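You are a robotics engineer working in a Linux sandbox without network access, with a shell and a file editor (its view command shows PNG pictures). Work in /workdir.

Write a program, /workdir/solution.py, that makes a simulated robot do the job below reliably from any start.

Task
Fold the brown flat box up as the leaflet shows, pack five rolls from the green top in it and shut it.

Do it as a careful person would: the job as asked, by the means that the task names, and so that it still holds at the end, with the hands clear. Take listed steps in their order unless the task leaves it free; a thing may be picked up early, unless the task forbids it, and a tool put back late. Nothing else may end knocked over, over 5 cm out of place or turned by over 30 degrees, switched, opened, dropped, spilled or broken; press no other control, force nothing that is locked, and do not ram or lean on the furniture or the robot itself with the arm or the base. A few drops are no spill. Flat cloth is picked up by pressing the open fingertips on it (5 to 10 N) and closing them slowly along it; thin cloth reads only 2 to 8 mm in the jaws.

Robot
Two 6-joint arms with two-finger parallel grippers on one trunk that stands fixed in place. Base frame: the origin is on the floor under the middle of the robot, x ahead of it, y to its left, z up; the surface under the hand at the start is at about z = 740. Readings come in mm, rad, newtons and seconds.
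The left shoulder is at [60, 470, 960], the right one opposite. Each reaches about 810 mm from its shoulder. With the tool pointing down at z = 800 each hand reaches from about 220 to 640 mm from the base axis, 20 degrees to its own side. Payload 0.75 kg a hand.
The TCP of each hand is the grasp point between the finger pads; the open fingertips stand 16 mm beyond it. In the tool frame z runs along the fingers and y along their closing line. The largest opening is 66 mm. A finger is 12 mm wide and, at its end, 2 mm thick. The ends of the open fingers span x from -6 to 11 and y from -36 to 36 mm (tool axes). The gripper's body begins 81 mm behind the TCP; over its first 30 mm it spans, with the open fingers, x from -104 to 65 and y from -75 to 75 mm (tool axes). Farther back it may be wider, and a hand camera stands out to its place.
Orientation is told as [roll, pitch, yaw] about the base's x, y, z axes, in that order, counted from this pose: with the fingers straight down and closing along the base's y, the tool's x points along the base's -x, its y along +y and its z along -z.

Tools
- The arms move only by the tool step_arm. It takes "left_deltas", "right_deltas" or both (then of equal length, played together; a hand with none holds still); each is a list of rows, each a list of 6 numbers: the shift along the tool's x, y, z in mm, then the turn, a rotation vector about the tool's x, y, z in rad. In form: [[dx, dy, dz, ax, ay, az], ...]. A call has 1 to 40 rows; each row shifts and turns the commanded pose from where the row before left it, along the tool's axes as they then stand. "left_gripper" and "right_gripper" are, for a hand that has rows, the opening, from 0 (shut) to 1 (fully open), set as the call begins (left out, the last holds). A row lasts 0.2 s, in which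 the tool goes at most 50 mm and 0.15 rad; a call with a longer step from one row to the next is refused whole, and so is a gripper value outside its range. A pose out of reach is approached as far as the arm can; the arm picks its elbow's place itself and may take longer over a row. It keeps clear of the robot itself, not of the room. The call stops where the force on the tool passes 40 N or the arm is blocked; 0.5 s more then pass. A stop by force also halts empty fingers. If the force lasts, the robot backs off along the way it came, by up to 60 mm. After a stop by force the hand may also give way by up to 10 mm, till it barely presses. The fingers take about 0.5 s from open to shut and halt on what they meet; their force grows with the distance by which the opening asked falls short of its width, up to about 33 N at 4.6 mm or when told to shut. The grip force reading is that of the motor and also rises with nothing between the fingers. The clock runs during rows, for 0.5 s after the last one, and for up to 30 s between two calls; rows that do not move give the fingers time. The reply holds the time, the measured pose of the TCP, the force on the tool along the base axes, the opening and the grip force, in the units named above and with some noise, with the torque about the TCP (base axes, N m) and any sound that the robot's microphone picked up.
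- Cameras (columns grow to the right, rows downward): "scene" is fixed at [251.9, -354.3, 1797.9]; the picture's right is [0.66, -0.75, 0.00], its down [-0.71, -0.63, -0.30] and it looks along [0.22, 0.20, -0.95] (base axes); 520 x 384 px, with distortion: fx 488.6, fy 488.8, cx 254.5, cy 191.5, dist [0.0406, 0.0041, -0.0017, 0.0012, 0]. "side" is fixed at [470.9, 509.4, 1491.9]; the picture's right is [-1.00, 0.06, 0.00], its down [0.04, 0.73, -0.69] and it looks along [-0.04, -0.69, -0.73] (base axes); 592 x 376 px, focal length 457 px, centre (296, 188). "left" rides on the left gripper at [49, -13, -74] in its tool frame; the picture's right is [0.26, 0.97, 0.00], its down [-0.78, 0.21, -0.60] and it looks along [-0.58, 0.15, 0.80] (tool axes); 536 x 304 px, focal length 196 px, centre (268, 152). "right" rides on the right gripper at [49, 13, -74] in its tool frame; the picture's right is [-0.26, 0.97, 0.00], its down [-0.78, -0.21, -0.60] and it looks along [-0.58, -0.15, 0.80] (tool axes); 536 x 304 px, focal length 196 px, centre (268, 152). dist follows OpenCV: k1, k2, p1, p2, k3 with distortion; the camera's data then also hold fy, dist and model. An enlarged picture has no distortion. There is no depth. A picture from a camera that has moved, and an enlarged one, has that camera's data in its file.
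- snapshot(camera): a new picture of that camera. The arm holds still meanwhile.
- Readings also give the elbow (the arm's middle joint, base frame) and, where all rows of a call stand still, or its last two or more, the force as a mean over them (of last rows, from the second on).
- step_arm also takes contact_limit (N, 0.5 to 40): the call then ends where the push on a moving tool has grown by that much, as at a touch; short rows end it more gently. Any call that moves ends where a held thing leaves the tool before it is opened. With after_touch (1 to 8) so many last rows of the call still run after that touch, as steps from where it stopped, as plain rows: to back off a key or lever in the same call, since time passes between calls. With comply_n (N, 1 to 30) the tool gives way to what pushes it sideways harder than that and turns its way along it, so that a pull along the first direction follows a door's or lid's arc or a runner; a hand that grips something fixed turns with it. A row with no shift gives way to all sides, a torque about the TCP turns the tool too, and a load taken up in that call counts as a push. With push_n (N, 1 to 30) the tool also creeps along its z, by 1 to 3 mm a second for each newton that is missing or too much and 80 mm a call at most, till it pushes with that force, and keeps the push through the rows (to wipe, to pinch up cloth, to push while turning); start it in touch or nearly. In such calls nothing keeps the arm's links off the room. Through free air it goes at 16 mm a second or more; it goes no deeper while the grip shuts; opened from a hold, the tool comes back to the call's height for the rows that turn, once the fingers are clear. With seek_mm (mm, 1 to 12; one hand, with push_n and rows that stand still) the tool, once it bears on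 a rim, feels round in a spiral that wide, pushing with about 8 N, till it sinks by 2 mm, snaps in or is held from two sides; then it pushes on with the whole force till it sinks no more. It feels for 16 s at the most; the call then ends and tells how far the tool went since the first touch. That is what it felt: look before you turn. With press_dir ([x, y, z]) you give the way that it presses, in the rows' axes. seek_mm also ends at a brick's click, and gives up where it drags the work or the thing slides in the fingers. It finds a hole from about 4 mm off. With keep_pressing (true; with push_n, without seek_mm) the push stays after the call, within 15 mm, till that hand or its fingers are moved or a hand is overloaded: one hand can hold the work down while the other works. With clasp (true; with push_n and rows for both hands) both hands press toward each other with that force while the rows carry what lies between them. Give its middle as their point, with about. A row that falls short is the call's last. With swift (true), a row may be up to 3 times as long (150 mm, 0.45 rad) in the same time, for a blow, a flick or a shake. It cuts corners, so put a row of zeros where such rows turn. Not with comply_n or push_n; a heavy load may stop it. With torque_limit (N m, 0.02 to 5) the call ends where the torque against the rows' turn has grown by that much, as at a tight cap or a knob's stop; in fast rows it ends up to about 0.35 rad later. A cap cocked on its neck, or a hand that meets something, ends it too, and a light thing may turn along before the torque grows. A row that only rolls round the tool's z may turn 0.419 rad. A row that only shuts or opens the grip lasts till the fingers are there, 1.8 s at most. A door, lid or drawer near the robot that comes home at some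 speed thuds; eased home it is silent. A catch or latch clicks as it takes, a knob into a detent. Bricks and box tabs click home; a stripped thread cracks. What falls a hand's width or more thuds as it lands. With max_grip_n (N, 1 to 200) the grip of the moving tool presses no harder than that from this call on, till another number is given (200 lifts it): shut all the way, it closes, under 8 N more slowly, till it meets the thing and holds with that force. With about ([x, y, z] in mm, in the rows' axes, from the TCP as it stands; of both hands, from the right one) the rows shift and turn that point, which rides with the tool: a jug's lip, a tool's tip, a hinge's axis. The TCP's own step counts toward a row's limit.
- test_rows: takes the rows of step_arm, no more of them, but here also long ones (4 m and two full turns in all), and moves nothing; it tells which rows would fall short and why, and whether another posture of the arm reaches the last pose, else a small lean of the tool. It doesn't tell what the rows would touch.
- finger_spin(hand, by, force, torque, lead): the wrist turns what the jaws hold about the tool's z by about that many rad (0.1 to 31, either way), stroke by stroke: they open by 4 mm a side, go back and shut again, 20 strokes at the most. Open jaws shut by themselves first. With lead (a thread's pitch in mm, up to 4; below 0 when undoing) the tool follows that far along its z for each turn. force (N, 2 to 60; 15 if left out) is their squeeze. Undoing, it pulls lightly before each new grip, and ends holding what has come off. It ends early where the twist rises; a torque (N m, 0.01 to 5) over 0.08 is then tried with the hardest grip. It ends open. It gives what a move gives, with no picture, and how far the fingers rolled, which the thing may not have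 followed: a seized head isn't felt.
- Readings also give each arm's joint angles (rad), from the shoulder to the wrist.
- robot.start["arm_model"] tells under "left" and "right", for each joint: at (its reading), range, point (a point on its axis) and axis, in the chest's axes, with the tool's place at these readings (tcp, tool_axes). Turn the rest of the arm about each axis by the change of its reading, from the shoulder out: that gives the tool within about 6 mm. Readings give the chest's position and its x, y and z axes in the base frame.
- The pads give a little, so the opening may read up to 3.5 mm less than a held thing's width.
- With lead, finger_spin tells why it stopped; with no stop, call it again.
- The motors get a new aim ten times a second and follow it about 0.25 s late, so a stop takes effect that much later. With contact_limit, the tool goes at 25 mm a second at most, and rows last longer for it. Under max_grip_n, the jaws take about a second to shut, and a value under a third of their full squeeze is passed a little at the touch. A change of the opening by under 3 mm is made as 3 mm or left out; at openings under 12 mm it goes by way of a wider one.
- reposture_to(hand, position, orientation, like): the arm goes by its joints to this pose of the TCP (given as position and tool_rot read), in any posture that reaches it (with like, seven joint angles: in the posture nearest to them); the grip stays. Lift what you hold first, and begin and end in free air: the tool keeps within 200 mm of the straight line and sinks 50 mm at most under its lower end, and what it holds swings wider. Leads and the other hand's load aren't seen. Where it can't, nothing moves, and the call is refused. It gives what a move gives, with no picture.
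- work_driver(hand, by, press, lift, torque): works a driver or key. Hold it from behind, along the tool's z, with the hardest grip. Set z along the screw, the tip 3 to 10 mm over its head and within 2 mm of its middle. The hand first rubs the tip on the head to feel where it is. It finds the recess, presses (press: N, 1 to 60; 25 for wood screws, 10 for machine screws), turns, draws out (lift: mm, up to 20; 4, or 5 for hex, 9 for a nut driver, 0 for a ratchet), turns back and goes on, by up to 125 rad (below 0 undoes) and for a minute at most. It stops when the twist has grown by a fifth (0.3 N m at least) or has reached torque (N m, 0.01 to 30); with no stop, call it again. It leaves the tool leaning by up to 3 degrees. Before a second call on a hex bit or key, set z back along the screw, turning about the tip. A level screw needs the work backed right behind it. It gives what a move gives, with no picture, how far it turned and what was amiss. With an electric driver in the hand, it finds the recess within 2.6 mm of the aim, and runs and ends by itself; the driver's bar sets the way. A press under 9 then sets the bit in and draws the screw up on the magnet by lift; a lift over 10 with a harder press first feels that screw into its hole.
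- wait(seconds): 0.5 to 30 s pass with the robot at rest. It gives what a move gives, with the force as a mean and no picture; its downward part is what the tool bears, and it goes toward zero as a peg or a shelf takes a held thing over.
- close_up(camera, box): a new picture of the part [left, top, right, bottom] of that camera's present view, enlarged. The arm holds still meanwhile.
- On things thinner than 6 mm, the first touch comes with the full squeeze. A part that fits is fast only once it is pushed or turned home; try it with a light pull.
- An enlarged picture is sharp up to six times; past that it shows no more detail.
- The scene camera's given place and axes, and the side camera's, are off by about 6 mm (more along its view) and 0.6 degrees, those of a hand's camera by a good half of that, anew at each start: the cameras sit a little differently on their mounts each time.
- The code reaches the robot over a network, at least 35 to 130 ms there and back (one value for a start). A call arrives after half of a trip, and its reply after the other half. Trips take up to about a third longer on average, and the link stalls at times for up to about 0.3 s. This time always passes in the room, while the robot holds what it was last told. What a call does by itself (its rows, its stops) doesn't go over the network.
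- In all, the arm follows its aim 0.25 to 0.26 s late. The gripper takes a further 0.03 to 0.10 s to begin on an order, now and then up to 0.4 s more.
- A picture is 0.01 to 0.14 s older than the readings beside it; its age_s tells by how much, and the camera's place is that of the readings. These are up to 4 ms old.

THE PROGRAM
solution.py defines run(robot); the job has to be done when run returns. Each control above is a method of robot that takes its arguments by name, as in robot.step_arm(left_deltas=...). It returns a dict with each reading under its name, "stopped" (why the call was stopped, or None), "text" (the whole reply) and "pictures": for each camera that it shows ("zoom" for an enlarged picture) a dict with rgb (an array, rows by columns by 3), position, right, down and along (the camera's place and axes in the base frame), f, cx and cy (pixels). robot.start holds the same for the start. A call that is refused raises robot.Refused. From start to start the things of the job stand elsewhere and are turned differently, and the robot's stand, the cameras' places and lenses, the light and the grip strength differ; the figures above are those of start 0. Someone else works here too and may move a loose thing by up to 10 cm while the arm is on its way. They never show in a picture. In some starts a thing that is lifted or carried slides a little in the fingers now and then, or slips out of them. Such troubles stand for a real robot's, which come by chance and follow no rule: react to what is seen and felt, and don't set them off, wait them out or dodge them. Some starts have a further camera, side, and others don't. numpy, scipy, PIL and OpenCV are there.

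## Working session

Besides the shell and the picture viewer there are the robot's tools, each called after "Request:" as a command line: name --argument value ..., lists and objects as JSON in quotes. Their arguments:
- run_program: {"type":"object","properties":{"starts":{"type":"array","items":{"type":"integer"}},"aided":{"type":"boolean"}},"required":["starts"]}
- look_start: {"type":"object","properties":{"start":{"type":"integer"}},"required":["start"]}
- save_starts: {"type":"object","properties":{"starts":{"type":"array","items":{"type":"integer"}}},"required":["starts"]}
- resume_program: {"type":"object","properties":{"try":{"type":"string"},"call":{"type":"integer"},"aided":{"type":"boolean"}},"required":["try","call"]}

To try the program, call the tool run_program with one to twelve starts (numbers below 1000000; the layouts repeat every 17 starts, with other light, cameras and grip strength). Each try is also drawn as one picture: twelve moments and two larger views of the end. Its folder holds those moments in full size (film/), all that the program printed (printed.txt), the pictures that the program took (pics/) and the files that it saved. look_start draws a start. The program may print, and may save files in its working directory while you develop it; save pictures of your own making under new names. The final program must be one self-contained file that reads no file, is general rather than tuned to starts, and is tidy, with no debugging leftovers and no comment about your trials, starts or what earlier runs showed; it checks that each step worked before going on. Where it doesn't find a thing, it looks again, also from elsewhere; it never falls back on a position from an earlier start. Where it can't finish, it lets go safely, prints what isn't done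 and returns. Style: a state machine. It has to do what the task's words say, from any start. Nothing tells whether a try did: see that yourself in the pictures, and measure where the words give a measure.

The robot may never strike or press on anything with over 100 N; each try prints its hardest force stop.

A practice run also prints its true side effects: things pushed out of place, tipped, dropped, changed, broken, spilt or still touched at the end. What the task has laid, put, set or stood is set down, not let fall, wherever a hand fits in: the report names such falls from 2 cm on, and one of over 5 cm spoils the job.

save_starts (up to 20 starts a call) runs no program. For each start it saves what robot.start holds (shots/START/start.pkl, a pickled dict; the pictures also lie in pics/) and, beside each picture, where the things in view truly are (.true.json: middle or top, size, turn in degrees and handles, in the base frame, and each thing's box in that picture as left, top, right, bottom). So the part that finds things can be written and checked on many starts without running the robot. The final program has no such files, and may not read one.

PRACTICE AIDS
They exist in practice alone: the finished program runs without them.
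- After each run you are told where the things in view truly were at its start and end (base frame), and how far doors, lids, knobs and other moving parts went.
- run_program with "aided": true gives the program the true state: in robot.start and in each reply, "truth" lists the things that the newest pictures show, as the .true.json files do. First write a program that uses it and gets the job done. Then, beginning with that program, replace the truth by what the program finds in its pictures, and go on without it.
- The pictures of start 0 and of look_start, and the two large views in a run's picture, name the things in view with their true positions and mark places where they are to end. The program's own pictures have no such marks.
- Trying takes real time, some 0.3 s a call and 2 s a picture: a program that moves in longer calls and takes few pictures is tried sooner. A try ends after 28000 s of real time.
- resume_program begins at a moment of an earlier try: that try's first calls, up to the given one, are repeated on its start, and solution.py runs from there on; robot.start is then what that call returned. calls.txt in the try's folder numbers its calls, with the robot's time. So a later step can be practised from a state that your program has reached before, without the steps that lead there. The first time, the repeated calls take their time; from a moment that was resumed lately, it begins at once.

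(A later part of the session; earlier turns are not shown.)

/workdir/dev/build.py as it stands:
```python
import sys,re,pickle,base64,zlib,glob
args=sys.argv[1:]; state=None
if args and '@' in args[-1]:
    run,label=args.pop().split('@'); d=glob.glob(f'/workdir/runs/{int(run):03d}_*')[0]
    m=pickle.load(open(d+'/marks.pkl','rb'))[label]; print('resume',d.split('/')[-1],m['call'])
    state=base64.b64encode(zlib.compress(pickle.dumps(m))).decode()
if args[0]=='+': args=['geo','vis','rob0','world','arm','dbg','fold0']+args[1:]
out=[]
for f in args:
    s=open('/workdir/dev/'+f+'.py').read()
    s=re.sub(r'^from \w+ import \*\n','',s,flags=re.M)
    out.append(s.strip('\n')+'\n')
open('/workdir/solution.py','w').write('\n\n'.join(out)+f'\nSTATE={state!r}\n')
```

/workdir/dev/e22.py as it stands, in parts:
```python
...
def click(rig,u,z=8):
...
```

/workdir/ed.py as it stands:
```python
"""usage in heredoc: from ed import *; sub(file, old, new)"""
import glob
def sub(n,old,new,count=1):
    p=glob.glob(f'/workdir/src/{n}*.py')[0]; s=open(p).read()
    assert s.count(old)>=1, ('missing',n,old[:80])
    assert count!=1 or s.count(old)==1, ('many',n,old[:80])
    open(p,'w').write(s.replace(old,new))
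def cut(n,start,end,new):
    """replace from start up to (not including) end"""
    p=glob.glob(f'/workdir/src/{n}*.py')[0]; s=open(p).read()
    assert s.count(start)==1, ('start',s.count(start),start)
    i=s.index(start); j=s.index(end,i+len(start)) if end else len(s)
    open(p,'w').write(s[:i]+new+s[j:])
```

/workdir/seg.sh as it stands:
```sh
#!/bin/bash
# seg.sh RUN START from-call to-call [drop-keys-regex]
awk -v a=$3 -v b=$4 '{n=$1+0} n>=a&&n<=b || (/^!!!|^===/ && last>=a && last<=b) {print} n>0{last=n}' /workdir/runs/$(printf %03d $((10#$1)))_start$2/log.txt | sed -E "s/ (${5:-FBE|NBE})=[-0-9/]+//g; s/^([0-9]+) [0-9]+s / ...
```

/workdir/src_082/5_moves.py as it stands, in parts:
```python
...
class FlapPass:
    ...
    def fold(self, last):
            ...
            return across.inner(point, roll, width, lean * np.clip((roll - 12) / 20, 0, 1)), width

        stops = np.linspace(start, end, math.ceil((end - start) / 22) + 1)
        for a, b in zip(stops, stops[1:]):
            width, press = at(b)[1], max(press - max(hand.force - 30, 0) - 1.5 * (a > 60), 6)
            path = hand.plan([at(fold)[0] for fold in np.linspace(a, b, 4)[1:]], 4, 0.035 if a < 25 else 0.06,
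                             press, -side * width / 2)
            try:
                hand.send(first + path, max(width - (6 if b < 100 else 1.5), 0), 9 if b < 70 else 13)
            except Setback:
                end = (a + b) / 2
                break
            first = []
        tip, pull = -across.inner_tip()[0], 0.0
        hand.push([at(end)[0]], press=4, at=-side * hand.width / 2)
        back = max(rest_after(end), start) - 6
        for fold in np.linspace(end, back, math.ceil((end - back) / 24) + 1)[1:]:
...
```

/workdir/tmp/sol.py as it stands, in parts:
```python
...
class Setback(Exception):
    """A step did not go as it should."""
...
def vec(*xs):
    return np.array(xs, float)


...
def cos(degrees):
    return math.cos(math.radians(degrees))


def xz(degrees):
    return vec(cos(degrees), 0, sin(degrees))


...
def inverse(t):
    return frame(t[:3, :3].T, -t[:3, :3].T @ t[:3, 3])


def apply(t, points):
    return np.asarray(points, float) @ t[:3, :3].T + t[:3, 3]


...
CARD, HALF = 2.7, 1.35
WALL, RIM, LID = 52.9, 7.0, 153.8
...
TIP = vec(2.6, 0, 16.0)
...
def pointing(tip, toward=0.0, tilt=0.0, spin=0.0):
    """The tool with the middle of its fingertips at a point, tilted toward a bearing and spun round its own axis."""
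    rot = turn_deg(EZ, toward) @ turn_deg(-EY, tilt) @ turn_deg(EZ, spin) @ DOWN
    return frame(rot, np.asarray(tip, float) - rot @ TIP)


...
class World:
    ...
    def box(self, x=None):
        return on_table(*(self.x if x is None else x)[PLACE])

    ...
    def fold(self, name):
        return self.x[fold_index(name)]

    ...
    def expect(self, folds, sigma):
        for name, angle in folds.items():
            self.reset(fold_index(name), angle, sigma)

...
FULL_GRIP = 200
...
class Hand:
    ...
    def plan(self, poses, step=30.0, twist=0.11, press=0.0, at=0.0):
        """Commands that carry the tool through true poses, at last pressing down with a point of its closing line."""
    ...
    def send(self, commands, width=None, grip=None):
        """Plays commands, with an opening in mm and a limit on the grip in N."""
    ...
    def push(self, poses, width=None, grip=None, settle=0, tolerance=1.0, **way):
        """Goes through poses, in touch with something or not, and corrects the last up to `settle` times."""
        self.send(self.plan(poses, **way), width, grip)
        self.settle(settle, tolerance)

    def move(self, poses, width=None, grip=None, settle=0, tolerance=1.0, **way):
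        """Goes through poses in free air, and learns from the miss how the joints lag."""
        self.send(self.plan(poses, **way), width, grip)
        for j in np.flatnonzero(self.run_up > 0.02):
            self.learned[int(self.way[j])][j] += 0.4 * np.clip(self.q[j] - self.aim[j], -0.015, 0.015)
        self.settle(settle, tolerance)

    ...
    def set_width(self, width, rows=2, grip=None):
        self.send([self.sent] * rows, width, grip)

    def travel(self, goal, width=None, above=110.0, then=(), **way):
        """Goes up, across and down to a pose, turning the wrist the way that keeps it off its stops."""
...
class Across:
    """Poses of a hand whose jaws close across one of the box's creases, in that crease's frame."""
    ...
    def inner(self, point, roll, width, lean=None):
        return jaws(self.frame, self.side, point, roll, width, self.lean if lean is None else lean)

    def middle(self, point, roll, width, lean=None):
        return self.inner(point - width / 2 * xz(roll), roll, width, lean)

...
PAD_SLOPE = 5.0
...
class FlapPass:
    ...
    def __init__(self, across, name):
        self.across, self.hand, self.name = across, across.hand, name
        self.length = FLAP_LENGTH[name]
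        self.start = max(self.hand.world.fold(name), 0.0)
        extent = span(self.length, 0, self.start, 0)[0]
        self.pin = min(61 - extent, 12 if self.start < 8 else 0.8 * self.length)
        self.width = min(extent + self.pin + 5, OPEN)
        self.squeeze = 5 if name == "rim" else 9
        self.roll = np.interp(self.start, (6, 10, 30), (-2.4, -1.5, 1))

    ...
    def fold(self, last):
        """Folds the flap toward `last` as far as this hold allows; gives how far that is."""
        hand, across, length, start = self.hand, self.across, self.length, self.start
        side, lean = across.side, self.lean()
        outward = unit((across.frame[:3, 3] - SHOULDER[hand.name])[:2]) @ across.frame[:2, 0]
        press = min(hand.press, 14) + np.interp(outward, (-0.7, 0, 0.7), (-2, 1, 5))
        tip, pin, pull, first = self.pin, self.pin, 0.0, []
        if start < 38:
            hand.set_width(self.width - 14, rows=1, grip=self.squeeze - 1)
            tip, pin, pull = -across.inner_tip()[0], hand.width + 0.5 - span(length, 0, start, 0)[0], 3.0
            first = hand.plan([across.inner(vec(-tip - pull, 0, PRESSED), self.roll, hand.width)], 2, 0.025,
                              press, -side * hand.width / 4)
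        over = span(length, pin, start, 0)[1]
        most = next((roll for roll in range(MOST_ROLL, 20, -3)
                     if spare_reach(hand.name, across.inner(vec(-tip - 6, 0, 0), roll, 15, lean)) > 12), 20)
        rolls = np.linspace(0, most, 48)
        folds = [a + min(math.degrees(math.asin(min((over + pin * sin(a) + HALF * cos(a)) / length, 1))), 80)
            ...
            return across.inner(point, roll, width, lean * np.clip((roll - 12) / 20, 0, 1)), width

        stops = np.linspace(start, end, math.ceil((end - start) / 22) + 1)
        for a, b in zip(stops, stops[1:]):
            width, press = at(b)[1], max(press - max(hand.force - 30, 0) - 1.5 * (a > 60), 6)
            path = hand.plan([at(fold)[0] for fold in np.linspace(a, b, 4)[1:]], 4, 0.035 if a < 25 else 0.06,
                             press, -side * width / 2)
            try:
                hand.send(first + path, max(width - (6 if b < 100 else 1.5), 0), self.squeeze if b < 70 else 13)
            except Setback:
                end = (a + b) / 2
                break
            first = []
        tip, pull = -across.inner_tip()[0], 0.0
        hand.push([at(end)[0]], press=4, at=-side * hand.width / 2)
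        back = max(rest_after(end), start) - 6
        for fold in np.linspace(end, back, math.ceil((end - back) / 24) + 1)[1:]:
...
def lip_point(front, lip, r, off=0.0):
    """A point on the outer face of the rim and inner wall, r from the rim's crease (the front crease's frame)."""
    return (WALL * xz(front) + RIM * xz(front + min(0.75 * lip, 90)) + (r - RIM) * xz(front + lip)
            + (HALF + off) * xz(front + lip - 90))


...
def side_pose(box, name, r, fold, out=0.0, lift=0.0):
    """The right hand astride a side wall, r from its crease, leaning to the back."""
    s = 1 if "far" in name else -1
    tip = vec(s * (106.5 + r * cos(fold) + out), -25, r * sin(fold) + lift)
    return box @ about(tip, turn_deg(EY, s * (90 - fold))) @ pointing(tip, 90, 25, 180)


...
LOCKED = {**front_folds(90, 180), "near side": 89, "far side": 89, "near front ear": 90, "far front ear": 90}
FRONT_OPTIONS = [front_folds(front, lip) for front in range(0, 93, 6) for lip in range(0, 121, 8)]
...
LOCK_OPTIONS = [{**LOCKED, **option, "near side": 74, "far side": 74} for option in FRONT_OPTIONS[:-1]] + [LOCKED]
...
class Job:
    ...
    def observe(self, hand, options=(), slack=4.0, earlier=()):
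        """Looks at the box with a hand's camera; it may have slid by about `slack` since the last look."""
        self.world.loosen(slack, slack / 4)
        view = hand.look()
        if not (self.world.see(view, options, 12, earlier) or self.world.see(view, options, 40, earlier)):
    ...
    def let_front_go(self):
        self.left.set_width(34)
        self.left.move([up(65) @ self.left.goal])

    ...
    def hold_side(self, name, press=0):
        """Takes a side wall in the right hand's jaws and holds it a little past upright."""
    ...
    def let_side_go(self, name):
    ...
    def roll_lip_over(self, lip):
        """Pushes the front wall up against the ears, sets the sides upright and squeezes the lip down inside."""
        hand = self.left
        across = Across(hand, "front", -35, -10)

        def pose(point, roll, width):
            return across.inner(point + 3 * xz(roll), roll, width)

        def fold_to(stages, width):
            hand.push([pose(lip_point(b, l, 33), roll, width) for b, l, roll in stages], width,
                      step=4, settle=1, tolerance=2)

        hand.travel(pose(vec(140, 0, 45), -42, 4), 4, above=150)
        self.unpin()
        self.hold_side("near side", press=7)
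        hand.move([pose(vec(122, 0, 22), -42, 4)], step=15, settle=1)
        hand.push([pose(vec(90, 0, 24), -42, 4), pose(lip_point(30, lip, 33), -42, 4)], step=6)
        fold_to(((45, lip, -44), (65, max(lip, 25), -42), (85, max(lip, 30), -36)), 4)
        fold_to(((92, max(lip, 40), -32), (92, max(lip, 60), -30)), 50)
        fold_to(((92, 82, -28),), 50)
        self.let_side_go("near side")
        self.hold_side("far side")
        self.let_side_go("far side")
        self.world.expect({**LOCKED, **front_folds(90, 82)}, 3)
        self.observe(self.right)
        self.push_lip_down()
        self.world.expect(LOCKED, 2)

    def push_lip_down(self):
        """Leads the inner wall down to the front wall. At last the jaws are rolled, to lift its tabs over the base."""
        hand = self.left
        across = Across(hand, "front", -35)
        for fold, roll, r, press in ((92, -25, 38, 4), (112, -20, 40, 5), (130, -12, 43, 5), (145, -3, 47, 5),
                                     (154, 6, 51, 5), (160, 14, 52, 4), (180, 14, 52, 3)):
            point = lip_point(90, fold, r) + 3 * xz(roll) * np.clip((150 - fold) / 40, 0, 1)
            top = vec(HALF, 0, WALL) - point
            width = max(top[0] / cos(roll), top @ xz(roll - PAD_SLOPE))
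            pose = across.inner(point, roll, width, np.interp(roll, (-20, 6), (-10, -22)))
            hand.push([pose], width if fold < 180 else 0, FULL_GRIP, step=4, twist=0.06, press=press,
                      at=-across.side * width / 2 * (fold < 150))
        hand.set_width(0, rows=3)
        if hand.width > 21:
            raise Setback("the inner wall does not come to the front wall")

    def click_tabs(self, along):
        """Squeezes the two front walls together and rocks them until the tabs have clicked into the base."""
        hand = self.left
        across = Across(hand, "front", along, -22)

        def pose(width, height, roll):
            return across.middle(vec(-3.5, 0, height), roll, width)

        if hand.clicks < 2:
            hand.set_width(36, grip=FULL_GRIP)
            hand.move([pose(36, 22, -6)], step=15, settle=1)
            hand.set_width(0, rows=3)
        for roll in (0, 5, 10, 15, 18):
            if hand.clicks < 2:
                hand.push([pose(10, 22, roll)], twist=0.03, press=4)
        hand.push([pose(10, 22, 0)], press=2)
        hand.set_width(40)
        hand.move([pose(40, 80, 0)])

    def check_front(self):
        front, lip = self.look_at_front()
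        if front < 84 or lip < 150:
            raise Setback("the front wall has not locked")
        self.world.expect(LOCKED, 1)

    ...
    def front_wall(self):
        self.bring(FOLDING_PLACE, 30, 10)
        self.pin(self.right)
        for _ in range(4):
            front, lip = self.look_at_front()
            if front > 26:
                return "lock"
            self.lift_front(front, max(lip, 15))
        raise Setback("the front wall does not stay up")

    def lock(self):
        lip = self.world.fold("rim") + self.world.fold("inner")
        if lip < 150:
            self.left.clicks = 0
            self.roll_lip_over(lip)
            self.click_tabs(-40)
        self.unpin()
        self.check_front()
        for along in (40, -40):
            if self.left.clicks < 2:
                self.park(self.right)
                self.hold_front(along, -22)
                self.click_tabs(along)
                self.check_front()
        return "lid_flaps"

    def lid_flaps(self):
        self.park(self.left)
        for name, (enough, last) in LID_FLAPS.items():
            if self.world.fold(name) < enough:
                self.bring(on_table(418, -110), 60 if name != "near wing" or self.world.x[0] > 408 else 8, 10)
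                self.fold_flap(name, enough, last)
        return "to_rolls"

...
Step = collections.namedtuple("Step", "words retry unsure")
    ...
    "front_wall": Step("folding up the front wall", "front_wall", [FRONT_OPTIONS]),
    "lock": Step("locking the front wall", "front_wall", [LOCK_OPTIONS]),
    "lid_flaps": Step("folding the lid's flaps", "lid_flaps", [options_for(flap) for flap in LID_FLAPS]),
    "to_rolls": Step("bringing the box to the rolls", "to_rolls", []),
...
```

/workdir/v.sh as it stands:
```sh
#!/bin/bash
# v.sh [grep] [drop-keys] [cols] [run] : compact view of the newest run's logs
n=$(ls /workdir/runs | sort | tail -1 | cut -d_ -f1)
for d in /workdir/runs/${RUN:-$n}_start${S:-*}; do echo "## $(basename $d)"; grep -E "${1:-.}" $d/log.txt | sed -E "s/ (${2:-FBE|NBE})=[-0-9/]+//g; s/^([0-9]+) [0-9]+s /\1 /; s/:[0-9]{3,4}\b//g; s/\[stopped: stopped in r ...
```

```bash
cd /workdir; ./seg.sh 082 11 431 456 'NBE|FBE|back|lid|tuck|NW|FW' 170; ./seg.sh 082 13 419 440 'NBE|FBE|back|lid|tuck|NW|FW' 170
```

```text
431 let_side_go R3 tip 111,-22,84 miss 5,3,4 w30 g0 F-1,-0,-7 | FFE=90 FS=88 front=90 inner=37 NFE=95 NS=84 rim=53 box 399 -77 0 
432 SEE right roll_lip_over ok clash 0.01 0.1s box 396 -78 -0.7 err [-3.1 -1.3 -0.7] rim=62/53 inner=20/37 NFE=90/95
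433 push_lip_down L3 tip -35,67,46 miss -0,2,-1 w40 g1 F-8,11,10 | FFE=102 FS=86 front=91 inner=43 NFE=97 NS=84 rim=55 box 401 -75 0 
434 push_lip_down L3 tip -33,67,36 miss 2,2,0 w41 g1 F-5,9,10 | FFE=98 FS=87 front=91 inner=70 NFE=94 NS=84 rim=50 box 402 -77 0 
435 push_lip_down L3 tip -33,68,29 miss 2,3,1 w37 g2 F-5,11,11 | FFE=93 FS=85 front=91 inner=85 NFE=93 NS=85 rim=49 box 401 -76 0 
436 push_lip_down L3 tip -37,70,20 miss -2,3,-2 w30 g5 F0,-1,0 | FFE=89 FS=86 front=89 inner=101 NFE=89 NS=86 rim=49 box 400 -77 0 [held thing]
438 push_lip_down L2 tip -41,72,9 miss -6,5,-12 w32 g3 F-6,12,7 | FFE=90 FS=86 front=89 inner=104 NFE=90 NS=86 rim=50 box 399 -73 0 
439 push_lip_down L3 tip -43,74,6 miss -8,5,-11 w29 g5 F-5,15,9 | FFE=90 FS=87 front=90 inner=108 NFE=90 NS=87 rim=50 box 398 -74 0 
440 push_lip_down L3 tip -42,73,11 miss -7,-1,-6 w33 g13 F-6,17,10 | FFE=91 FS=87 front=90 inner=108 NFE=91 NS=87 rim=48 box 398 -77 0 UP 743 1 
441 push_lip_down L3 tip -42,73,17 miss -7,-8,6 w10 g28 F4,-11,3 | FFE=90 FS=88 front=91 inner=122 NFE=90 NS=88 rim=57 box 397 -84 0 UP 746 3 
442 push_lip_down L3 tip -42,73,17 miss -7,-8,6 w10 g28 F5,-11,4 | FFE=90 FS=88 front=90 inner=121 NFE=90 NS=88 rim=58 box 397 -84 0 UP 746 3 
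443 click_tabs L2 tip -41,76,17 miss -6,-5,6 w35 g4 F-4,5,2 | FFE=90 FS=86 front=89 inner=110 NFE=90 NS=86 rim=44 box 397 -73 -1 UP 744 2 
444 click_tabs L4 tip -45,79,16 miss -5,1,-7 w36 g3 F7,-13,-7 | FFE=90 FS=86 front=89 inner=107 NFE=90 NS=86 rim=42 box 395 -64 -1 UP 747 2 
445 click_tabs L1 tip -44,79,20 miss -4,1,-3 w36 g3 F5,-8,-8 | FFE=90 FS=86 front=89 inner=107 NFE=90 NS=86 rim=42 box 396 -65 -1 UP 750 3 
446 click_tabs L3 tip -43,79,22 miss -3,0,-1 w8 g29 F6,-12,-0 | FFE=90 FS=88 front=90 inner=120 NFE=90 NS=88 rim=59 box 398 -78 0 UP 759 6 
447 click_tabs L4 tip -48,83,10 miss -8,5,-13 w8 g30 F-6,12,5 | FFE=90 FS=88 front=90 inner=120 NFE=90 NS=88 rim=60 box 393 -73 0 
448 click_tabs L3 tip -48,81,11 miss -8,3,-12 w9 g32 F-6,15,6 | FFE=90 FS=88 front=90 inner=119 NFE=90 NS=88 rim=60 box 393 -75 0 UP 743 1 
449 click_tabs L3 tip -47,79,15 miss -7,1,-8 w9 g32 F-4,15,9 | FFE=90 FS=88 front=90 inner=118 NFE=90 NS=88 rim=61 box 394 -77 0 UP 745 2 
450 click_tabs L3 tip -46,75,22 miss -6,-3,-1 w10 g33 F-6,17,12 | FFE=90 FS=88 front=90 inner=118 NFE=90 NS=88 rim=62 box 395 -82 -1 UP 748 5 
451 click_tabs L2 tip -45,74,25 miss -5,-4,2 w12 g33 F-5,18,14 | FFE=90 FS=88 front=90 inner=115 NFE=90 NS=88 rim=65 box 395 -84 -1 UP 750 6 
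452 click_tabs L4 tip -48,81,14 miss -8,3,-10 w8 g32 F7,-16,-7 | FFE=90 FS=88 front=90 inner=118 NFE=90 NS=88 rim=61 box 393 -75 0 UP 746 0 
453 click_tabs L2 tip -48,81,15 miss -8,3,-8 w40 g1 F3,-8,-0 | FFE=89 FS=87 front=87 inner=96 NFE=89 NS=87 rim=46 box 393 -61 -1 
454 click_tabs L2 tip -44,78,80 miss -4,-0,-2 w40 g1 F-1,-0,-7 | FFE=89 FS=87 front=88 inner=97 NFE=89 NS=87 rim=45 box 394 -62 0 UP 790 10 
455 look_at_front L8 tip -49,124,122 miss -4,1,-2 w66 g0 F10,-14,-2 | FFE=87 FS=72 front=52 inner=70 NFE=88 NS=78 rim=34 box 396 -62 -2 
456 SEE left look_at_front ok clash 0.16 0.8s box 399 -79 -2.2 err [  2.7 -17.3  -0.2] front=-2/52 rim=75/34 inner=24/70 FS=86/72 FFE=90/87 NS=89/78
!!! SETBACK lock the front wall has not locked check_front <- lock:1724
419 SEE right roll_lip_over ok clash 0.01 0.1s box 397 -89 -0.8 err [-5.2 -3.6  0.2] rim=62/56 inner=20/30 FS=86/91 FFE=90/94 NFE=90/100
420 push_lip_down L3 tip -32,69,48 miss 3,4,0 w40 g0 F-8,13,11 | FFE=103 FS=85 front=91 inner=33 NFE=101 NS=84 rim=60 box 402 -84 -1 
421 push_lip_down L3 tip -30,64,47 miss 5,-0,10 w40 g0 F-8,14,19 | FFE=103 FS=85 front=91 inner=42 NFE=101 NS=85 rim=56 box 404 -89 -1 
422 push_lip_down L3 tip -29,62,46 miss 6,-4,18 w36 g0 F-9,16,21 | FFE=100 FS=86 front=91 inner=61 NFE=99 NS=85 rim=48 box 405 -92 -1 
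423 push_lip_down L3 tip -37,71,11 miss -2,4,-11 w31 g2 F-6,12,6 | FFE=90 FS=88 front=88 inner=78 NFE=90 NS=88 rim=77 box 402 -84 -1 
424 push_lip_down L3 tip -38,73,5 miss -3,5,-12 w30 g3 F-5,14,6 | FFE=91 FS=88 front=89 inner=84 NFE=91 NS=88 rim=74 box 401 -83 -1 
425 push_lip_down L3 tip -36,75,8 miss -1,2,-9 w31 g0 F-7,19,7 | FFE=90 FS=88 front=89 inner=94 NFE=90 NS=88 rim=70 box 400 -89 -2 
426 push_lip_down L3 tip -39,77,14 miss -4,-4,3 w11 g19 F7,-20,0 | FFE=90 FS=88 front=90 inner=111 NFE=90 NS=88 rim=69 box 399 -90 -1 UP 746 3 
427 push_lip_down L3 tip -39,77,15 miss -4,-4,3 w11 g20 F8,-18,-1 | FFE=90 FS=88 front=90 inner=111 NFE=90 NS=88 rim=69 box 399 -90 -1 UP 746 3 
428 click_tabs L2 tip -38,82,11 miss -3,0,-0 w36 g1 F-1,2,0 | FFE=90 FS=87 front=89 inner=97 NFE=90 NS=87 rim=58 box 398 -79 -2 
429 click_tabs L4 tip -42,80,19 miss -2,2,-4 w37 g4 F8,-16,-6 | FFE=89 FS=86 front=88 inner=92 NFE=89 NS=86 rim=53 box 393 -73 -2 UP 757 8 
430 click_tabs L1 tip -40,79,22 miss -0,1,-1 w37 g5 F-1,1,-7 | FFE=89 FS=86 front=88 inner=92 NFE=89 NS=86 rim=53 box 394 -75 -2 UP 758 7 
431 click_tabs L3 tip -38,79,24 miss 2,0,1 w10 g1 F4,-7,-5 | FFE=90 FS=88 front=90 inner=118 NFE=90 NS=88 rim=61 box 397 -86 -1 UP 764 10 
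432 click_tabs L4 tip -42,83,12 miss -2,5,-11 w8 g20 F-6,13,4 | FFE=90 FS=88 front=90 inner=116 NFE=90 NS=88 rim=63 box 392 -83 -2 UP 747 3 
433 click_tabs L3 tip -43,82,11 miss -3,4,-12 w9 g21 F-6,15,5 | FFE=90 FS=88 front=90 inner=116 NFE=90 NS=88 rim=64 box 392 -84 -1 UP 745 2 
434 click_tabs L3 tip -43,80,14 miss -3,2,-9 w9 g21 F-7,17,6 | FFE=90 FS=88 front=90 inner=115 NFE=90 NS=88 rim=65 box 392 -86 -1 UP 746 3 
435 click_tabs L3 tip -41,78,19 miss -1,-0,-5 w11 g21 F-7,19,10 | FFE=90 FS=88 front=90 inner=114 NFE=90 NS=88 rim=66 box 394 -90 -2 UP 749 5 
436 click_tabs L2 tip -41,76,22 miss -1,-2,-1 w12 g21 F-7,20,12 | FFE=90 FS=88 front=90 inner=114 NFE=90 NS=88 rim=66 box 394 -92 -2 UP 751 6 
437 click_tabs L4 tip -45,80,15 miss -5,2,-8 w8 g21 F8,-17,-7 | FFE=90 FS=88 front=90 inner=117 NFE=90 NS=88 rim=63 box 392 -85 0 UP 751 0 
438 click_tabs L2 tip -44,80,17 miss -4,1,-6 w40 g1 F6,-15,0 | FFE=89 FS=87 front=87 inner=94 NFE=89 NS=87 rim=47 box 392 -72 -1 
439 click_tabs L2 tip -41,78,76 miss -1,0,-5 w42 g5 F-1,-1,-7 | FFE=89 FS=87 front=86 inner=91 NFE=89 NS=87 rim=46 box 394 -71 -3 UP 796 4 
440 look_at_front L8 tip -45,121,125 miss 0,-3,1 w66 g0 F11,-15,-2 | FFE=88 FS=76 front=52 inner=67 NFE=86 NS=75 rim=38 box 392 -72 -4 
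```

```bash
cd /workdir; python3 - <<'E'
from ed import *
sub(5,'self.squeeze = 5 if name == "rim" else 9\n        ','')
sub(5,'grip=self.squeeze - 1','grip=8')
sub(5,'self.squeeze if b < 70 else 13','9 if b < 70 else 13')
sub(6,'''        self.observe(self.right)
        self.push_lip_down()
        self.world.expect(LOCKED, 2)
''','''        self.observe(self.right)
''')
cut(6,'    def push_lip_down(self):','    def check_front(self):','''    def push_lip_down(self):
        """Leads the inner wall down to the front wall; where its edge jams, the jaws are rolled to lift it."""
        hand = self.left
        across, press = Across(hand, "front", -45), 3.0

        def lead(fold, roll, r):
            point = lip_point(90, fold, r) + 3 * xz(roll) * np.clip((150 - fold) / 40, 0, 1)
            top = vec(HALF, 0, WALL) - point
            width = max(top[0] / cos(roll), top @ xz(roll - PAD_SLOPE))
            pose = across.inner(point, roll, width, np.interp(roll, (-20, 0), (-10, -22)))
            hand.push([pose], width if fold < 180 else 0, FULL_GRIP, step=4, twist=0.06, press=press,
                      at=-across.side * width / 2 * (fold < 150))
            return np.clip(press + 0.35 * (hand.pose[2, 3] - pose[2, 3]), -2, 9)

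        for stage in ((92, -25, 36), (112, -20, 37), (130, -14, 38), (145, -8, 39), (160, -3, 40), (180, 0, 40)):
            press = lead(*stage)
        hand.set_width(0, rows=3)
        if hand.width > 21:
            for stage in ((154, 6, 50), (160, 14, 52), (180, 14, 52)):
                press = lead(*stage)
            hand.set_width(0, rows=3)
        if hand.width > 21:
            raise Setback("the inner wall does not come to the front wall")
        tip = apply(inverse(across.frame) @ hand.pose, TIP)
        hand.push([across.middle(tip, 0, 10, -22)], 0, 7, twist=0.06, press=4)
        self.world.expect({**LOCKED, "rim": 70, "inner": 110}, 3)

    def press_tabs_home(self):
        """Presses on the ridge of the two front walls, which the left hand holds together, until the tabs click."""
        hand = self.right

        def pose(y, z):
            return self.world.box() @ pointing(vec(72, y, z), 90, 22, 180)

        hand.travel(pose(45, 100), 20)
        self.observe(hand, slack=8)
        for y in (75, 72, 78):
            hand.move([pose(y, 68)], step=15, settle=2)
            hand.send(hand.plan([pose(y, 57)], 3, 0.1) + hand.plan([pose(y, 54)], 0.3, 0.1, 22))
            hand.send(hand.plan([pose(y, 58)], 1, 0.1) + hand.plan([pose(y, 72)], 8, 0.1))
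            if self.clicks >= 2:
                break
        hand.move([pose(20, 110)])

    @property
    def clicks(self):
        return self.left.clicks + self.right.clicks

''')
cut(6,'    def lock(self):','    def lid_flaps(self):','''    def lip_over(self):
        self.roll_lip_over(self.world.fold("rim") + self.world.fold("inner"))
        return "lock"

    def lock(self):
        self.left.clicks = self.right.clicks = 0
        self.push_lip_down()
        if self.clicks < 2:
            self.press_tabs_home()
        self.let_front_go()
        self.check_front()
        return "lid_flaps"

''')
sub(6,'''            if front > 26:
                return "lock"''','''            if front > 26:
                return "lip_over"''')
sub(6,'''    "lock": Step(''','''    "lip_over": Step("folding the lip over", "front_wall", [FRONT_OPTIONS]),
    "lock": Step(''')
sub(6,'self.left.set_width(34)\n','self.left.set_width(34, grip=FULL_GRIP)\n')
E
cat build.py | head -50; ./build.py dev 082/11@lock.405 state=lip_over stop=lid_flaps setbacks=0
```

```text
#!/usr/bin/env python3
"""build.py final | dev [RUN@label] [K=V ...]"""
import sys,glob,pickle,base64,zlib,os
args=sys.argv[1:]
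parts=[open(f).read().strip('\n') for f in sorted(glob.glob('/workdir/src/[0-9]_*.py'))]
src='\n\n\n'.join(parts)+'\n'
open('/workdir/tmp/sol.py','w').write(src)
if not args: sys.exit()
if args[0]=='dev':
    state=None; opts={}; ms=[]
    for a in args[1:]:
        if '=' in a: k,v=a.split('=',1); opts[k]=v
        elif '@' in a:
            run,label=a.split('@'); run,_,st=run.partition('/'); d=glob.glob(f'/workdir/runs/{int(run):03d}_'+(f'start{st}' if st else '*'))[0]
            marks=pickle.load(open(d+'/marks.pkl','rb'))
            key=[k for k in marks if k==label] or [k for k in marks if k.startswith(label)]
            m=marks[key[0]]; print('resume',d.split('/')[-1],key[0],m['call'])
            ms.append(m); state=base64.b64encode(zlib.compress(pickle.dumps(ms))).decode()
    src+=f'\n\nSTATE={state!r}\nOPTS={opts!r}\n'+open('/workdir/src/dev.py').read()
    if 'extra' in opts: src+='\n\n'+open('/workdir/src/'+opts['extra']+'.py').read()
open('/workdir/solution.py','w').write(src)
resume 082_start11 lock.405 405
```

Request:
resume_program --try "082_start11" --call 405 --aided true

```text
start 11: the program ran to its end; ended at 749 s after 62 calls; force stops 0; side effects: none; picture: runs/090_start11/film.png
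truly, at the start (base frame, mm): brown flat box middle [411.0, -333.0, 741.0], turned -154.0 degrees; roll middle [450.0, 52.0, 750.0], turned 51.0 degrees; brown flat box inside top [411.0, -335.0, 743.0], turned -154.0 degrees; roll middle [335.0, 18.0, 750.0], turned -39.0 degrees; roll middle [332.0, -74.0, 750.0], turned -115.0 degrees; roll middle [564.0, -101.0, 750.0], turned 132.0 degrees; roll middle [453.0, -73.0, 750.0], turned 11.0 degrees; hinge pin middle [389.0, 472.0, 759.0], turned -90.0 degrees; hinge pin middle [427.0, 472.0, 759.0], turned -90.0 degrees; hinge pin middle [465.0, 472.0, 759.0], turned -90.0 degrees; pin rest middle [445.0, 475.0, 750.0], turned -90.0 degrees; hinge pin middle [503.0, 472.0, 759.0], turned -90.0 degrees; brown flat box back wall middle [457.0, -431.0, 741.0], turned to -0.0 degrees (shut 90.0, open 0.0); brown flat box right back ear middle [337.0, -487.0, 741.0], turned to 0.0 degrees (shut 90.0, open 0.0); brown flat box right side middle [291.0, -390.0, 741.0], turned to 0.0 degrees (shut 90.0, open 0.0); brown flat box lid middle [502.0, -524.0, 741.0], turned to 0.0 degrees (shut 90.0, open 0.0)
truly, at the end (base frame, mm): brown flat box middle [394.0, -72.0, 741.0], turned 178.0 degrees; roll middle [284.0, 185.0, 750.0], turned 49.0 degrees; brown flat box inside top [394.0, -74.0, 743.0], turned 178.0 degrees; roll middle [345.0, 179.0, 750.0], turned -24.0 degrees; roll middle [414.0, 179.0, 750.0], turned -90.0 degrees; roll middle [498.0, 188.0, 750.0], turned 34.0 degrees; roll middle [560.0, 180.0, 750.0], turned 177.0 degrees; brown flat box inner wall middle [397.0, 18.0, 800.0], turned to 69.8 degrees (shut 90.0, open 0.0); brown flat box wall top middle [398.0, 42.0, 787.0], turned to 34.9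 degrees (shut 90.0, open 0.0); brown flat box right front ear middle [313.0, 10.0, 774.0], turned to 87.6 degrees (shut 90.0, open 0.0); brown flat box left side middle [508.0, -76.0, 767.0], turned to 72.5 degrees (shut 90.0, open 0.0); brown flat box front wall middle [397.0, 26.0, 763.0], turned to 52.3 degrees (shut 90.0, open 0.0); brown flat box left front ear middle [483.0, 5.0, 776.0], turned to 86.1 degrees (shut 90.0, open 0.0); brown flat box left back ear middle [478.0, -153.0, 776.0], turned to 89.4 degrees (shut 90.0, open 0.0); brown flat box right side middle [282.0, -68.0, 768.0], turned to 77.6 degrees (shut 90.0, open 0.0); brown flat box back wall middle [390.0, -180.0, 742.0], turned to 0.1 degrees (shut 90.0, open 0.0)
truly, parts that move: brown flat box back wall turns from 90 (shut) to 0 (open) degrees: -0 at the start, -0.4 to 0.7 on the way, 0.1 at the end; brown flat box right back ear turns from 90 (shut) to 0 (open) degrees: 0 at the start, -15.7 to 169.5 on the way, 88.2 at the end; brown flat box right side turns from 90 (shut) to 0 (open) degrees: 0 at the start, 0 to 142.8 on the way, 77.6 at the end; brown flat box lid turns from 90 (shut) to 0 (open) degrees: 0 at the start, -0.2 to 0.1 on the way, -0.2 at the end; brown flat box right lid wing turns from 90 (shut) to 0 (open) degrees: 0 at the start, 0 to 0.1 on the way, 0.1 at the end; brown flat box left back ear turns from 90 (shut) to 0 (open) degrees: 0 at the start, -3.1 to 172 on the way, 89.4 at the end; brown flat box right front ear turns from 90 (shut) to 0 (open) degrees: -0 at the start, -15.6 to 167.1 on the way, 87.6 at the end; brown flat box front wall turns from 90 (shut) to 0 (open) degrees: -0 at the start, -0.9 to 91.1 on the way, 52.3 at the end
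```

```bash
cd /workdir; ./v.sh "lead|push_lip|press_tabs|let_front|SETBACK|check_front|look_at|MARK|Error" 'NBE|FBE|back|lid|tuck|NW|FW' 165
```

```text
## 090_start11
=== MARK lip_over.405 real 0
=== MARK lock.432 real 20
433 lead L4 tip -41,67,50 miss 4,2,2 w38 g1 F-6,11,9 | FFE=97 FS=83 front=91 inner=40 NFE=98 NS=83 rim=53 box 403 -82 -1 
434 lead L3 tip -40,66,43 miss 5,0,6 w38 g1 F-6,11,11 | FFE=95 FS=83 front=91 inner=66 NFE=95 NS=84 rim=44 box 404 -83 0 
435 lead L3 tip -42,68,34 miss 3,0,3 w33 g1 F-1,2,1 | FFE=91 FS=84 front=89 inner=92 NFE=91 NS=84 rim=41 box 404 -83 0 [held 3]
437 lead L1 tip -44,69,30 miss 1,1,-1 w31 g3 F0,2,9 | FFE=89 FS=85 front=88 inner=97 NFE=89 NS=85 rim=43 box 404 -83 0 
438 lead L3 tip -48,73,20 miss -3,4,-7 w29 g2 F0,-2,0 | FFE=90 FS=86 front=89 inner=106 NFE=90 NS=86 rim=46 box 402 -80 0 [held 2]
440 lead L2 tip -49,74,18 miss -4,5,-9 w26 g3 F-5,10,6 | FFE=90 FS=86 front=89 inner=109 NFE=90 NS=86 rim=47 box 401 -79 0 
441 lead L2 tip -50,75,16 miss -5,2,-7 w20 g4 F-6,13,5 | FFE=90 FS=87 front=90 inner=114 NFE=90 NS=87 rim=50 box 401 -81 0 
442 lead L2 tip -50,77,16 miss -5,-1,-5 w8 g24 F-6,12,4 | FFE=90 FS=88 front=91 inner=122 NFE=90 NS=88 rim=57 box 402 -84 0 UP 743 1 
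443 push_lip_down L3 tip -49,78,15 miss -4,-0,-6 w8 g24 F-6,12,2 | FFE=90 FS=88 front=90 inner=121 NFE=90 NS=88 rim=59 box 402 -83 0 
444 push_lip_down L1 tip -49,78,15 miss 0,-0,-1 w8 g24 F7,-10,15 | FFE=90 FS=88 front=90 inner=120 NFE=90 NS=88 rim=59 box 402 -83 0 
445 press_tabs_home R9 tip 74,48,110 miss 2,3,10 w20 g0 F-8,-8,0 | FFE=90 FS=88 front=90 inner=120 NFE=90 NS=88 rim=60 box 402 -83 0 
446 SEE right press_tabs_home ok box 399 -88 -0.1 err [-3.2 -4.8 -0.1] rim=67/60 inner=110/120
447 press_tabs_home R3 tip 73,76,76 miss 1,1,8 w20 g0 F-14,-13,2 | FFE=90 FS=88 front=90 inner=120 NFE=90 NS=88 rim=60 box 402 -83 0 
448 press_tabs_home R1 tip 72,77,70 miss 0,2,2 w20 g0 F-12,-12,2 | FFE=90 FS=88 front=90 inner=120 NFE=90 NS=88 rim=60 box 402 -83 0 
449 press_tabs_home R1 tip 72,76,69 miss -0,1,1 w20 g0 F-16,-14,2 | FFE=90 FS=88 front=90 inner=120 NFE=90 NS=88 rim=60 box 402 -83 0 
450 press_tabs_home R14 tip 68,44,11 miss -4,-31,-43 w20 g0 F2,2,4 | FFE=90 FS=88 front=90 inner=119 NFE=90 NS=88 rim=61 box 401 -83 0 
451 press_tabs_home R6 tip 76,78,90 miss 4,3,18 w20 g0 F8,6,-5 | FFE=90 FS=88 front=90 inner=119 NFE=90 NS=88 rim=61 box 401 -83 0 
452 press_tabs_home R1 tip 76,76,89 miss 4,4,21 w20 g0 F12,11,-4 | FFE=90 FS=88 front=90 inner=119 NFE=90 NS=88 rim=61 box 401 -83 0 
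453 press_tabs_home R1 tip 71,72,76 miss -1,-0,8 w20 g0 F3,2,4 | FFE=90 FS=88 front=90 inner=119 NFE=90 NS=88 rim=61 box 401 -83 0 
454 press_tabs_home R1 tip 69,70,62 miss -3,-2,-6 w20 g0 F-15,-13,2 | FFE=90 FS=88 front=90 inner=119 NFE=90 NS=88 rim=61 box 401 -83 0 
455 press_tabs_home R14 tip 68,39,9 miss -4,-33,-45 w20 g0 F3,4,4 | FFE=90 FS=88 front=90 inner=119 NFE=90 NS=88 rim=61 box 401 -83 0 
456 press_tabs_home R6 tip 78,73,90 miss 6,1,18 w20 g0 F2,2,-7 | FFE=90 FS=88 front=90 inner=119 NFE=90 NS=88 rim=61 box 401 -83 0 
457 press_tabs_home R1 tip 76,79,71 miss 4,1,3 w20 g0 F-15,-14,2 | FFE=90 FS=88 front=90 inner=119 NFE=90 NS=88 rim=61 box 401 -83 0 
458 press_tabs_home R1 tip 76,81,82 miss 4,3,14 w20 g0 F11,7,-5 | FFE=90 FS=88 front=90 inner=119 NFE=90 NS=88 rim=61 box 401 -83 0 
459 press_tabs_home R1 tip 73,80,72 miss 1,2,4 w20 g0 F2,1,3 | FFE=90 FS=88 front=90 inner=119 NFE=90 NS=88 rim=61 box 401 -83 0 
460 press_tabs_home R14 tip 73,77,58 miss 1,-1,4 w19 g0 F6,14,26 | FFE=90 FS=88 front=90 inner=116 NFE=90 NS=88 rim=64 box 401 -83 0 
461 press_tabs_home R6 tip 75,82,87 miss 3,4,15 w20 g0 F-1,-1,-7 | FFE=90 FS=88 front=90 inner=115 NFE=90 NS=88 rim=65 box 401 -83 0 
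462 press_tabs_home R3 tip 77,24,127 miss 5,4,17 w20 g0 F14,12,-2 | FFE=90 FS=88 front=90 inner=115 NFE=90 NS=88 rim=65 box 401 -83 0 
463 let_front_go L2 tip -50,86,5 miss -5,3,-11 w34 g1 F1,-0,6 | FFE=89 FS=87 front=88 inner=102 NFE=89 NS=87 rim=50 box 398 -70 -1 
464 let_front_go L4 tip -50,84,73 miss -5,1,-7 w34 g3 F0,-0,-7 | FFE=89 FS=87 front=88 inner=103 NFE=89 NS=87 rim=49 box 394 -70 -1 UP 792 12 
465 look_at_front L8 tip -49,126,121 miss -4,2,-3 w66 g0 F10,-13,-3 | FFE=86 FS=72 front=52 inner=70 NFE=88 NS=78 rim=35 box 394 -72 -2 
466 SEE left look_at_front ok box 398 -89 -2.3 err [  3.7 -17.3  -0.3] front=0/52 rim=73/35 inner=23/70 FS=86/72 FFE=90/86 NS=91/78
!!! SETBACK lock the front wall has not locked check_front <- lock
```

```bash
cd /workdir; python3 - <<'E'
from ed import *
sub(6,'''        hand.push([across.middle(tip, 0, 10, -22)], 0, 7, twist=0.06, press=4)
''','''        hand.push([across.middle(tip, 0, 10, -22)], twist=0.06, press=3)
        hand.set_width(0, rows=4, grip=8)
''')
sub(6,'''        if self.clicks < 2:
            self.press_tabs_home()
        self.let_front_go()
''','''        return "click"

    def click(self):
        if self.clicks < 2:
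            self.right.travel(side_pose(self.world.box(), "far side", 30, 90, 9, 55), 48)
            self.observe(self.right, slack=8)
            for name in ("far side", "near side"):
                self.hold_side(name)
                self.let_side_go(name)
            self.left.set_width(16, rows=2)
            self.left.set_width(0, rows=4, grip=FULL_GRIP)
        if self.clicks < 2:
            self.left.set_width(0, rows=4, grip=8)
            self.press_tabs_home()
        self.let_front_go()
''')
sub(6,'''    "lid_flaps": Step(''','''    "click": Step("clicking the front wall's tabs home", "front_wall", [LOCK_OPTIONS]),
    "lid_flaps": Step(''')
E
./build.py dev 090/11@lock.432 stop=lid_flaps setbacks=0
```

```text
resume 090_start11 lock.432 432
```

Request:
resume_program --try "090_start11" --call 432 --aided true

```text
start 11: the program ran to its end; ended at 765 s after 49 calls; force stops 1, the hardest at 40 N; side effects: band box is still touched; band box front is still touched; band box roll is still touched; band box inner is still touched; picture: runs/091_start11/film.png
truly, at the start (base frame, mm): brown flat box middle [411.0, -333.0, 741.0], turned -154.0 degrees; roll middle [450.0, 52.0, 750.0], turned 51.0 degrees; brown flat box inside top [411.0, -335.0, 743.0], turned -154.0 degrees; roll middle [335.0, 18.0, 750.0], turned -39.0 degrees; roll middle [332.0, -74.0, 750.0], turned -115.0 degrees; roll middle [564.0, -101.0, 750.0], turned 132.0 degrees; roll middle [453.0, -73.0, 750.0], turned 11.0 degrees; hinge pin middle [389.0, 472.0, 759.0], turned -90.0 degrees; hinge pin middle [427.0, 472.0, 759.0], turned -90.0 degrees; hinge pin middle [465.0, 472.0, 759.0], turned -90.0 degrees; pin rest middle [445.0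, 475.0, 750.0], turned -90.0 degrees; hinge pin middle [503.0, 472.0, 759.0], turned -90.0 degrees; brown flat box back wall middle [457.0, -431.0, 741.0], turned to -0.0 degrees (shut 90.0, open 0.0); brown flat box right back ear middle [337.0, -487.0, 741.0], turned to 0.0 degrees (shut 90.0, open 0.0); brown flat box right side middle [291.0, -390.0, 741.0], turned to 0.0 degrees (shut 90.0, open 0.0); brown flat box lid middle [502.0, -524.0, 741.0], turned to 0.0 degrees (shut 90.0, open 0.0)
truly, at the end (base frame, mm): brown flat box middle [399.0, -79.0, 741.0], turned -180.0 degrees; roll middle [284.0, 185.0, 750.0], turned 49.0 degrees; brown flat box inside top [399.0, -80.0, 743.0], turned -180.0 degrees; roll middle [345.0, 179.0, 750.0], turned -24.0 degrees; roll middle [414.0, 179.0, 750.0], turned -90.0 degrees; roll middle [498.0, 188.0, 750.0], turned 34.0 degrees; roll middle [560.0, 180.0, 750.0], turned 177.0 degrees; brown flat box right front ear middle [321.0, -1.0, 769.0], turned to 89.6 degrees (shut 90.0, open 0.0); brown flat box left front ear middle [477.0, 0.0, 769.0], turned to 89.6 degrees (shut 90.0, open 0.0); brown flat box front wall middle [399.0, 3.0, 768.0], turned to 90.0 degrees (shut 90.0, open 0.0); brown flat box inner wall middle [399.0, -4.0, 770.0], turned to 102.1 degrees (shut 90.0, open 0.0); brown flat box wall top middle [399.0, -1.0, 795.0], turned to 78.2 degrees (shut 90.0, open 0.0); brown flat box left side middle [506.0, -78.0, 768.0], turned to 88.7 degrees (shut 90.0, open 0.0); brown flat box right side middle [292.0, -79.0, 768.0], turned to 88.7 degrees (shut 90.0, open 0.0); brown flat box left back ear middle [478.0, -157.0, 769.0], turned to 89.4 degrees (shut 90.0, open 0.0); brown flat box right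 back ear middle [322.0, -158.0, 769.0], turned to 88.1 degrees (shut 90.0, open 0.0)
truly, parts that move: brown flat box back wall turns from 90 (shut) to 0 (open) degrees: -0 at the start, -1.4 to 0.3 on the way, -0 at the end; brown flat box right back ear turns from 90 (shut) to 0 (open) degrees: 0 at the start, 0 to 89 on the way, 88.1 at the end; brown flat box right side turns from 90 (shut) to 0 (open) degrees: 0 at the start, 0 to 92 on the way, 88.7 at the end; brown flat box lid turns from 90 (shut) to 0 (open) degrees: 0 at the start, -0.2 to 0 on the way, -0.2 at the end; brown flat box inner wall turns from 90 (shut) to 0 (open) degrees: 17.3 at the start, 17.2 to 122.1 on the way, 102.1 at the end; brown flat box left back ear turns from 90 (shut) to 0 (open) degrees: 90.3 at the start, 89.4 to 90.3 on the way, 89.4 at the end; brown flat box wall top turns from 90 (shut) to 0 (open) degrees: 13 at the start, 12.9 to 78.4 on the way, 78.2 at the end; brown flat box right front ear turns from 90 (shut) to 0 (open) degrees: 88.1 at the start, 88 to 97.6 on the way, 89.6 at the end
```

```bash
cd /workdir; ./v.sh "push_lip|press_tabs|let_|hold_side|click|SETBACK|check_front|look_at|MARK|Error" 'NBE|FBE|back|lid|tuck|NW|FW' 165
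```

```text
## 091_start11
=== MARK lock.432 real 0
443 push_lip_down L3 tip -49,77,16 miss -4,-1,-5 w8 g24 F-6,12,5 | FFE=90 FS=88 front=90 inner=121 NFE=90 NS=88 rim=58 box 401 -84 0 
444 push_lip_down L1 tip -49,77,16 miss 0,-0,-0 w8 g25 F6,-8,15 | FFE=90 FS=88 front=90 inner=120 NFE=90 NS=88 rim=59 box 401 -84 0 
445 push_lip_down L4 tip -49,77,16 miss -0,-0,-0 w8 g26 F6,-8,15 | FFE=90 FS=88 front=90 inner=120 NFE=90 NS=88 rim=60 box 401 -84 0 
=== MARK click.445 real 9
446 click R9 tip 118,-23,97 miss 3,2,12 w48 g0 F-1,-1,4 | FFE=90 FS=88 front=90 inner=120 NFE=90 NS=88 rim=60 box 401 -84 0 
447 SEE right click ok box 397 -85 -0.5 err [-3.7 -1.3 -0.5] rim=70/60 inner=110/120
448 hold_side R2 tip 118,-23,84 miss 2,2,9 w48 g0 F2,1,5 | FFE=90 FS=88 front=90 inner=120 NFE=90 NS=88 rim=60 box 401 -84 0 
449 hold_side R3 tip 117,-21,36 miss 2,4,6 w48 g0 F4,0,4 | FFE=90 FS=88 front=90 inner=120 NFE=90 NS=88 rim=60 box 401 -84 0 
450 hold_side R1 tip 116,-21,33 miss 0,4,3 w48 g0 F0,-0,2 | FFE=90 FS=88 front=90 inner=120 NFE=90 NS=88 rim=60 box 401 -84 0 
451 hold_side R3 tip 108,-23,38 miss 3,2,8 w2 g33 F18,9,-11 | FFE=90 FS=88 front=90 inner=119 NFE=90 NS=88 rim=60 box 401 -84 0 UP 744 1 
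452 let_side_go R1 tip 107,-22,36 miss 2,3,6 w2 g33 F-14,-7,3 | FFE=90 FS=88 front=90 inner=119 NFE=90 NS=88 rim=60 box 401 -84 0 UP 743 1 
453 let_side_go R1 tip 109,-22,35 miss 3,3,5 w30 g0 F-14,-8,2 | FFE=90 FS=88 front=90 inner=119 NFE=90 NS=88 rim=60 box 400 -84 0 
454 let_side_go R3 tip 110,-22,97 miss 4,3,17 w30 g0 F-0,0,-6 | FFE=90 FS=88 front=90 inner=119 NFE=90 NS=88 rim=60 box 400 -84 0 
455 hold_side R10 tip -112,-23,81 miss 4,2,6 w48 g0 F7,8,-4 | FFE=90 FS=88 front=90 inner=119 NFE=90 NS=88 rim=60 box 400 -84 0 
456 hold_side R3 tip -115,-25,34 miss 1,-0,4 w48 g0 F1,-0,4 | FFE=90 FS=88 front=90 inner=119 NFE=90 NS=88 rim=60 box 400 -84 0 
457 hold_side R1 tip -116,-25,29 miss -1,0,-1 w48 g0 F-3,-3,4 | FFE=90 FS=88 front=90 inner=119 NFE=90 NS=88 rim=60 box 400 -84 0 
458 hold_side R3 tip -108,-24,30 miss -4,1,0 w3 g33 F-14,-11,5 | FFE=90 FS=88 front=90 inner=119 NFE=90 NS=88 rim=61 box 400 -84 0 UP 743 1 
459 let_side_go R1 tip -107,-24,30 miss -2,1,0 w2 g33 F6,8,-11 | FFE=90 FS=88 front=90 inner=119 NFE=90 NS=89 rim=61 box 401 -83 0 UP 743 1 
460 let_side_go R1 tip -105,-22,35 miss -0,3,5 w30 g0 F5,5,-6 | FFE=90 FS=88 front=90 inner=119 NFE=90 NS=89 rim=60 box 401 -83 0 
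461 let_side_go R2 tip -105,-23,86 miss 2,2,6 w30 g0 F2,1,-7 | FFE=90 FS=88 front=90 inner=119 NFE=90 NS=89 rim=60 box 401 -83 0 
462 click L2 tip -49,84,5 miss -5,4,-12 w17 g1 F-3,8,4 | FFE=90 FS=88 front=90 inner=117 NFE=90 NS=88 rim=54 box 398 -76 0 
463 click L4 tip -49,84,5 miss -5,5,-12 w8 g27 F3,-2,7 | FFE=90 FS=88 front=90 inner=121 NFE=90 NS=88 rim=59 box 399 -79 0 
464 click L4 tip -49,84,5 miss -5,5,-12 w9 g8 F2,-2,10 | FFE=90 FS=88 front=90 inner=120 NFE=90 NS=88 rim=60 box 399 -79 0 
465 press_tabs_home R8 tip 71,51,103 miss -1,6,3 w20 g0 F-14,-12,1 | FFE=90 FS=88 front=90 inner=120 NFE=90 NS=88 rim=60 box 399 -79 0 
466 SEE right press_tabs_home ok box 396 -81 0.0 err [-2.9 -2.1  0. ] rim=68/60 inner=110/120
467 press_tabs_home R4 tip 71,74,70 miss -1,-1,2 w20 g0 F-15,-15,2 | FFE=90 FS=88 front=90 inner=119 NFE=90 NS=88 rim=60 box 399 -79 0 
468 press_tabs_home R1 tip 72,75,68 miss 0,0,0 w20 g0 F-16,-15,2 | FFE=90 FS=88 front=90 inner=119 NFE=90 NS=88 rim=60 box 399 -79 0 
469 press_tabs_home R14 tip 72,72,57 miss 0,-3,3 w19 g0 F-1,7,27 | FFE=90 FS=88 front=90 inner=112 NFE=90 NS=88 rim=67 box 399 -79 0 
470 press_tabs_home R6 tip 78,76,79 miss 6,1,7 w20 g0 F7,7,-5 | FFE=90 FS=88 front=90 inner=111 NFE=90 NS=88 rim=69 box 399 -79 0 
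471 press_tabs_home R1 tip 75,74,76 miss 3,2,8 w20 g0 F17,17,-4 | FFE=90 FS=88 front=90 inner=111 NFE=90 NS=88 rim=69 box 399 -79 0 
472 press_tabs_home R1 tip 72,72,67 miss -0,-0,-1 w20 g0 F2,2,5 | FFE=90 FS=88 front=90 inner=111 NFE=90 NS=88 rim=69 box 399 -79 0 
473 press_tabs_home R1 tip 74,73,68 miss 2,1,-0 w20 g0 F-15,-13,1 | FFE=90 FS=88 front=90 inner=111 NFE=90 NS=88 rim=69 box 399 -79 0 
474 press_tabs_home R14 tip 70,70,55 miss -2,-2,1 w20 g0 F0,9,26 | FFE=90 FS=89 front=90 inner=105 NFE=90 NS=89 rim=75 box 399 -79 0 
475 press_tabs_home R6 tip 74,74,77 miss 2,2,5 w20 g0 F-0,1,-6 | FFE=90 FS=89 front=90 inner=105 NFE=90 NS=89 rim=75 box 399 -79 0 
476 press_tabs_home R1 tip 75,76,72 miss 3,-2,4 w20 g0 F-14,-19,3 | FFE=90 FS=89 front=90 inner=105 NFE=90 NS=89 rim=75 box 399 -79 0 
477 press_tabs_home R1 tip 74,76,70 miss 2,-2,2 w20 g0 F-9,-13,5 | FFE=90 FS=89 front=90 inner=105 NFE=90 NS=89 rim=75 box 399 -79 0 
478 press_tabs_home R1 tip 74,77,69 miss 2,-1,1 w20 g0 F-14,-19,5 | FFE=90 FS=89 front=90 inner=105 NFE=90 NS=89 rim=75 box 399 -79 0 
479 press_tabs_home R14 tip 71,75,57 miss -1,-3,3 w20 g0 F-7,-5,-1 | FFE=90 FS=89 front=90 inner=102 NFE=90 NS=89 rim=78 box 399 -79 0 [force 14]
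!!! SETBACK click stopped in row 14 (right hand): the force on the tool passed its limit at 40 N (the readings are from after the stop) (hand on the other arm); the 
```

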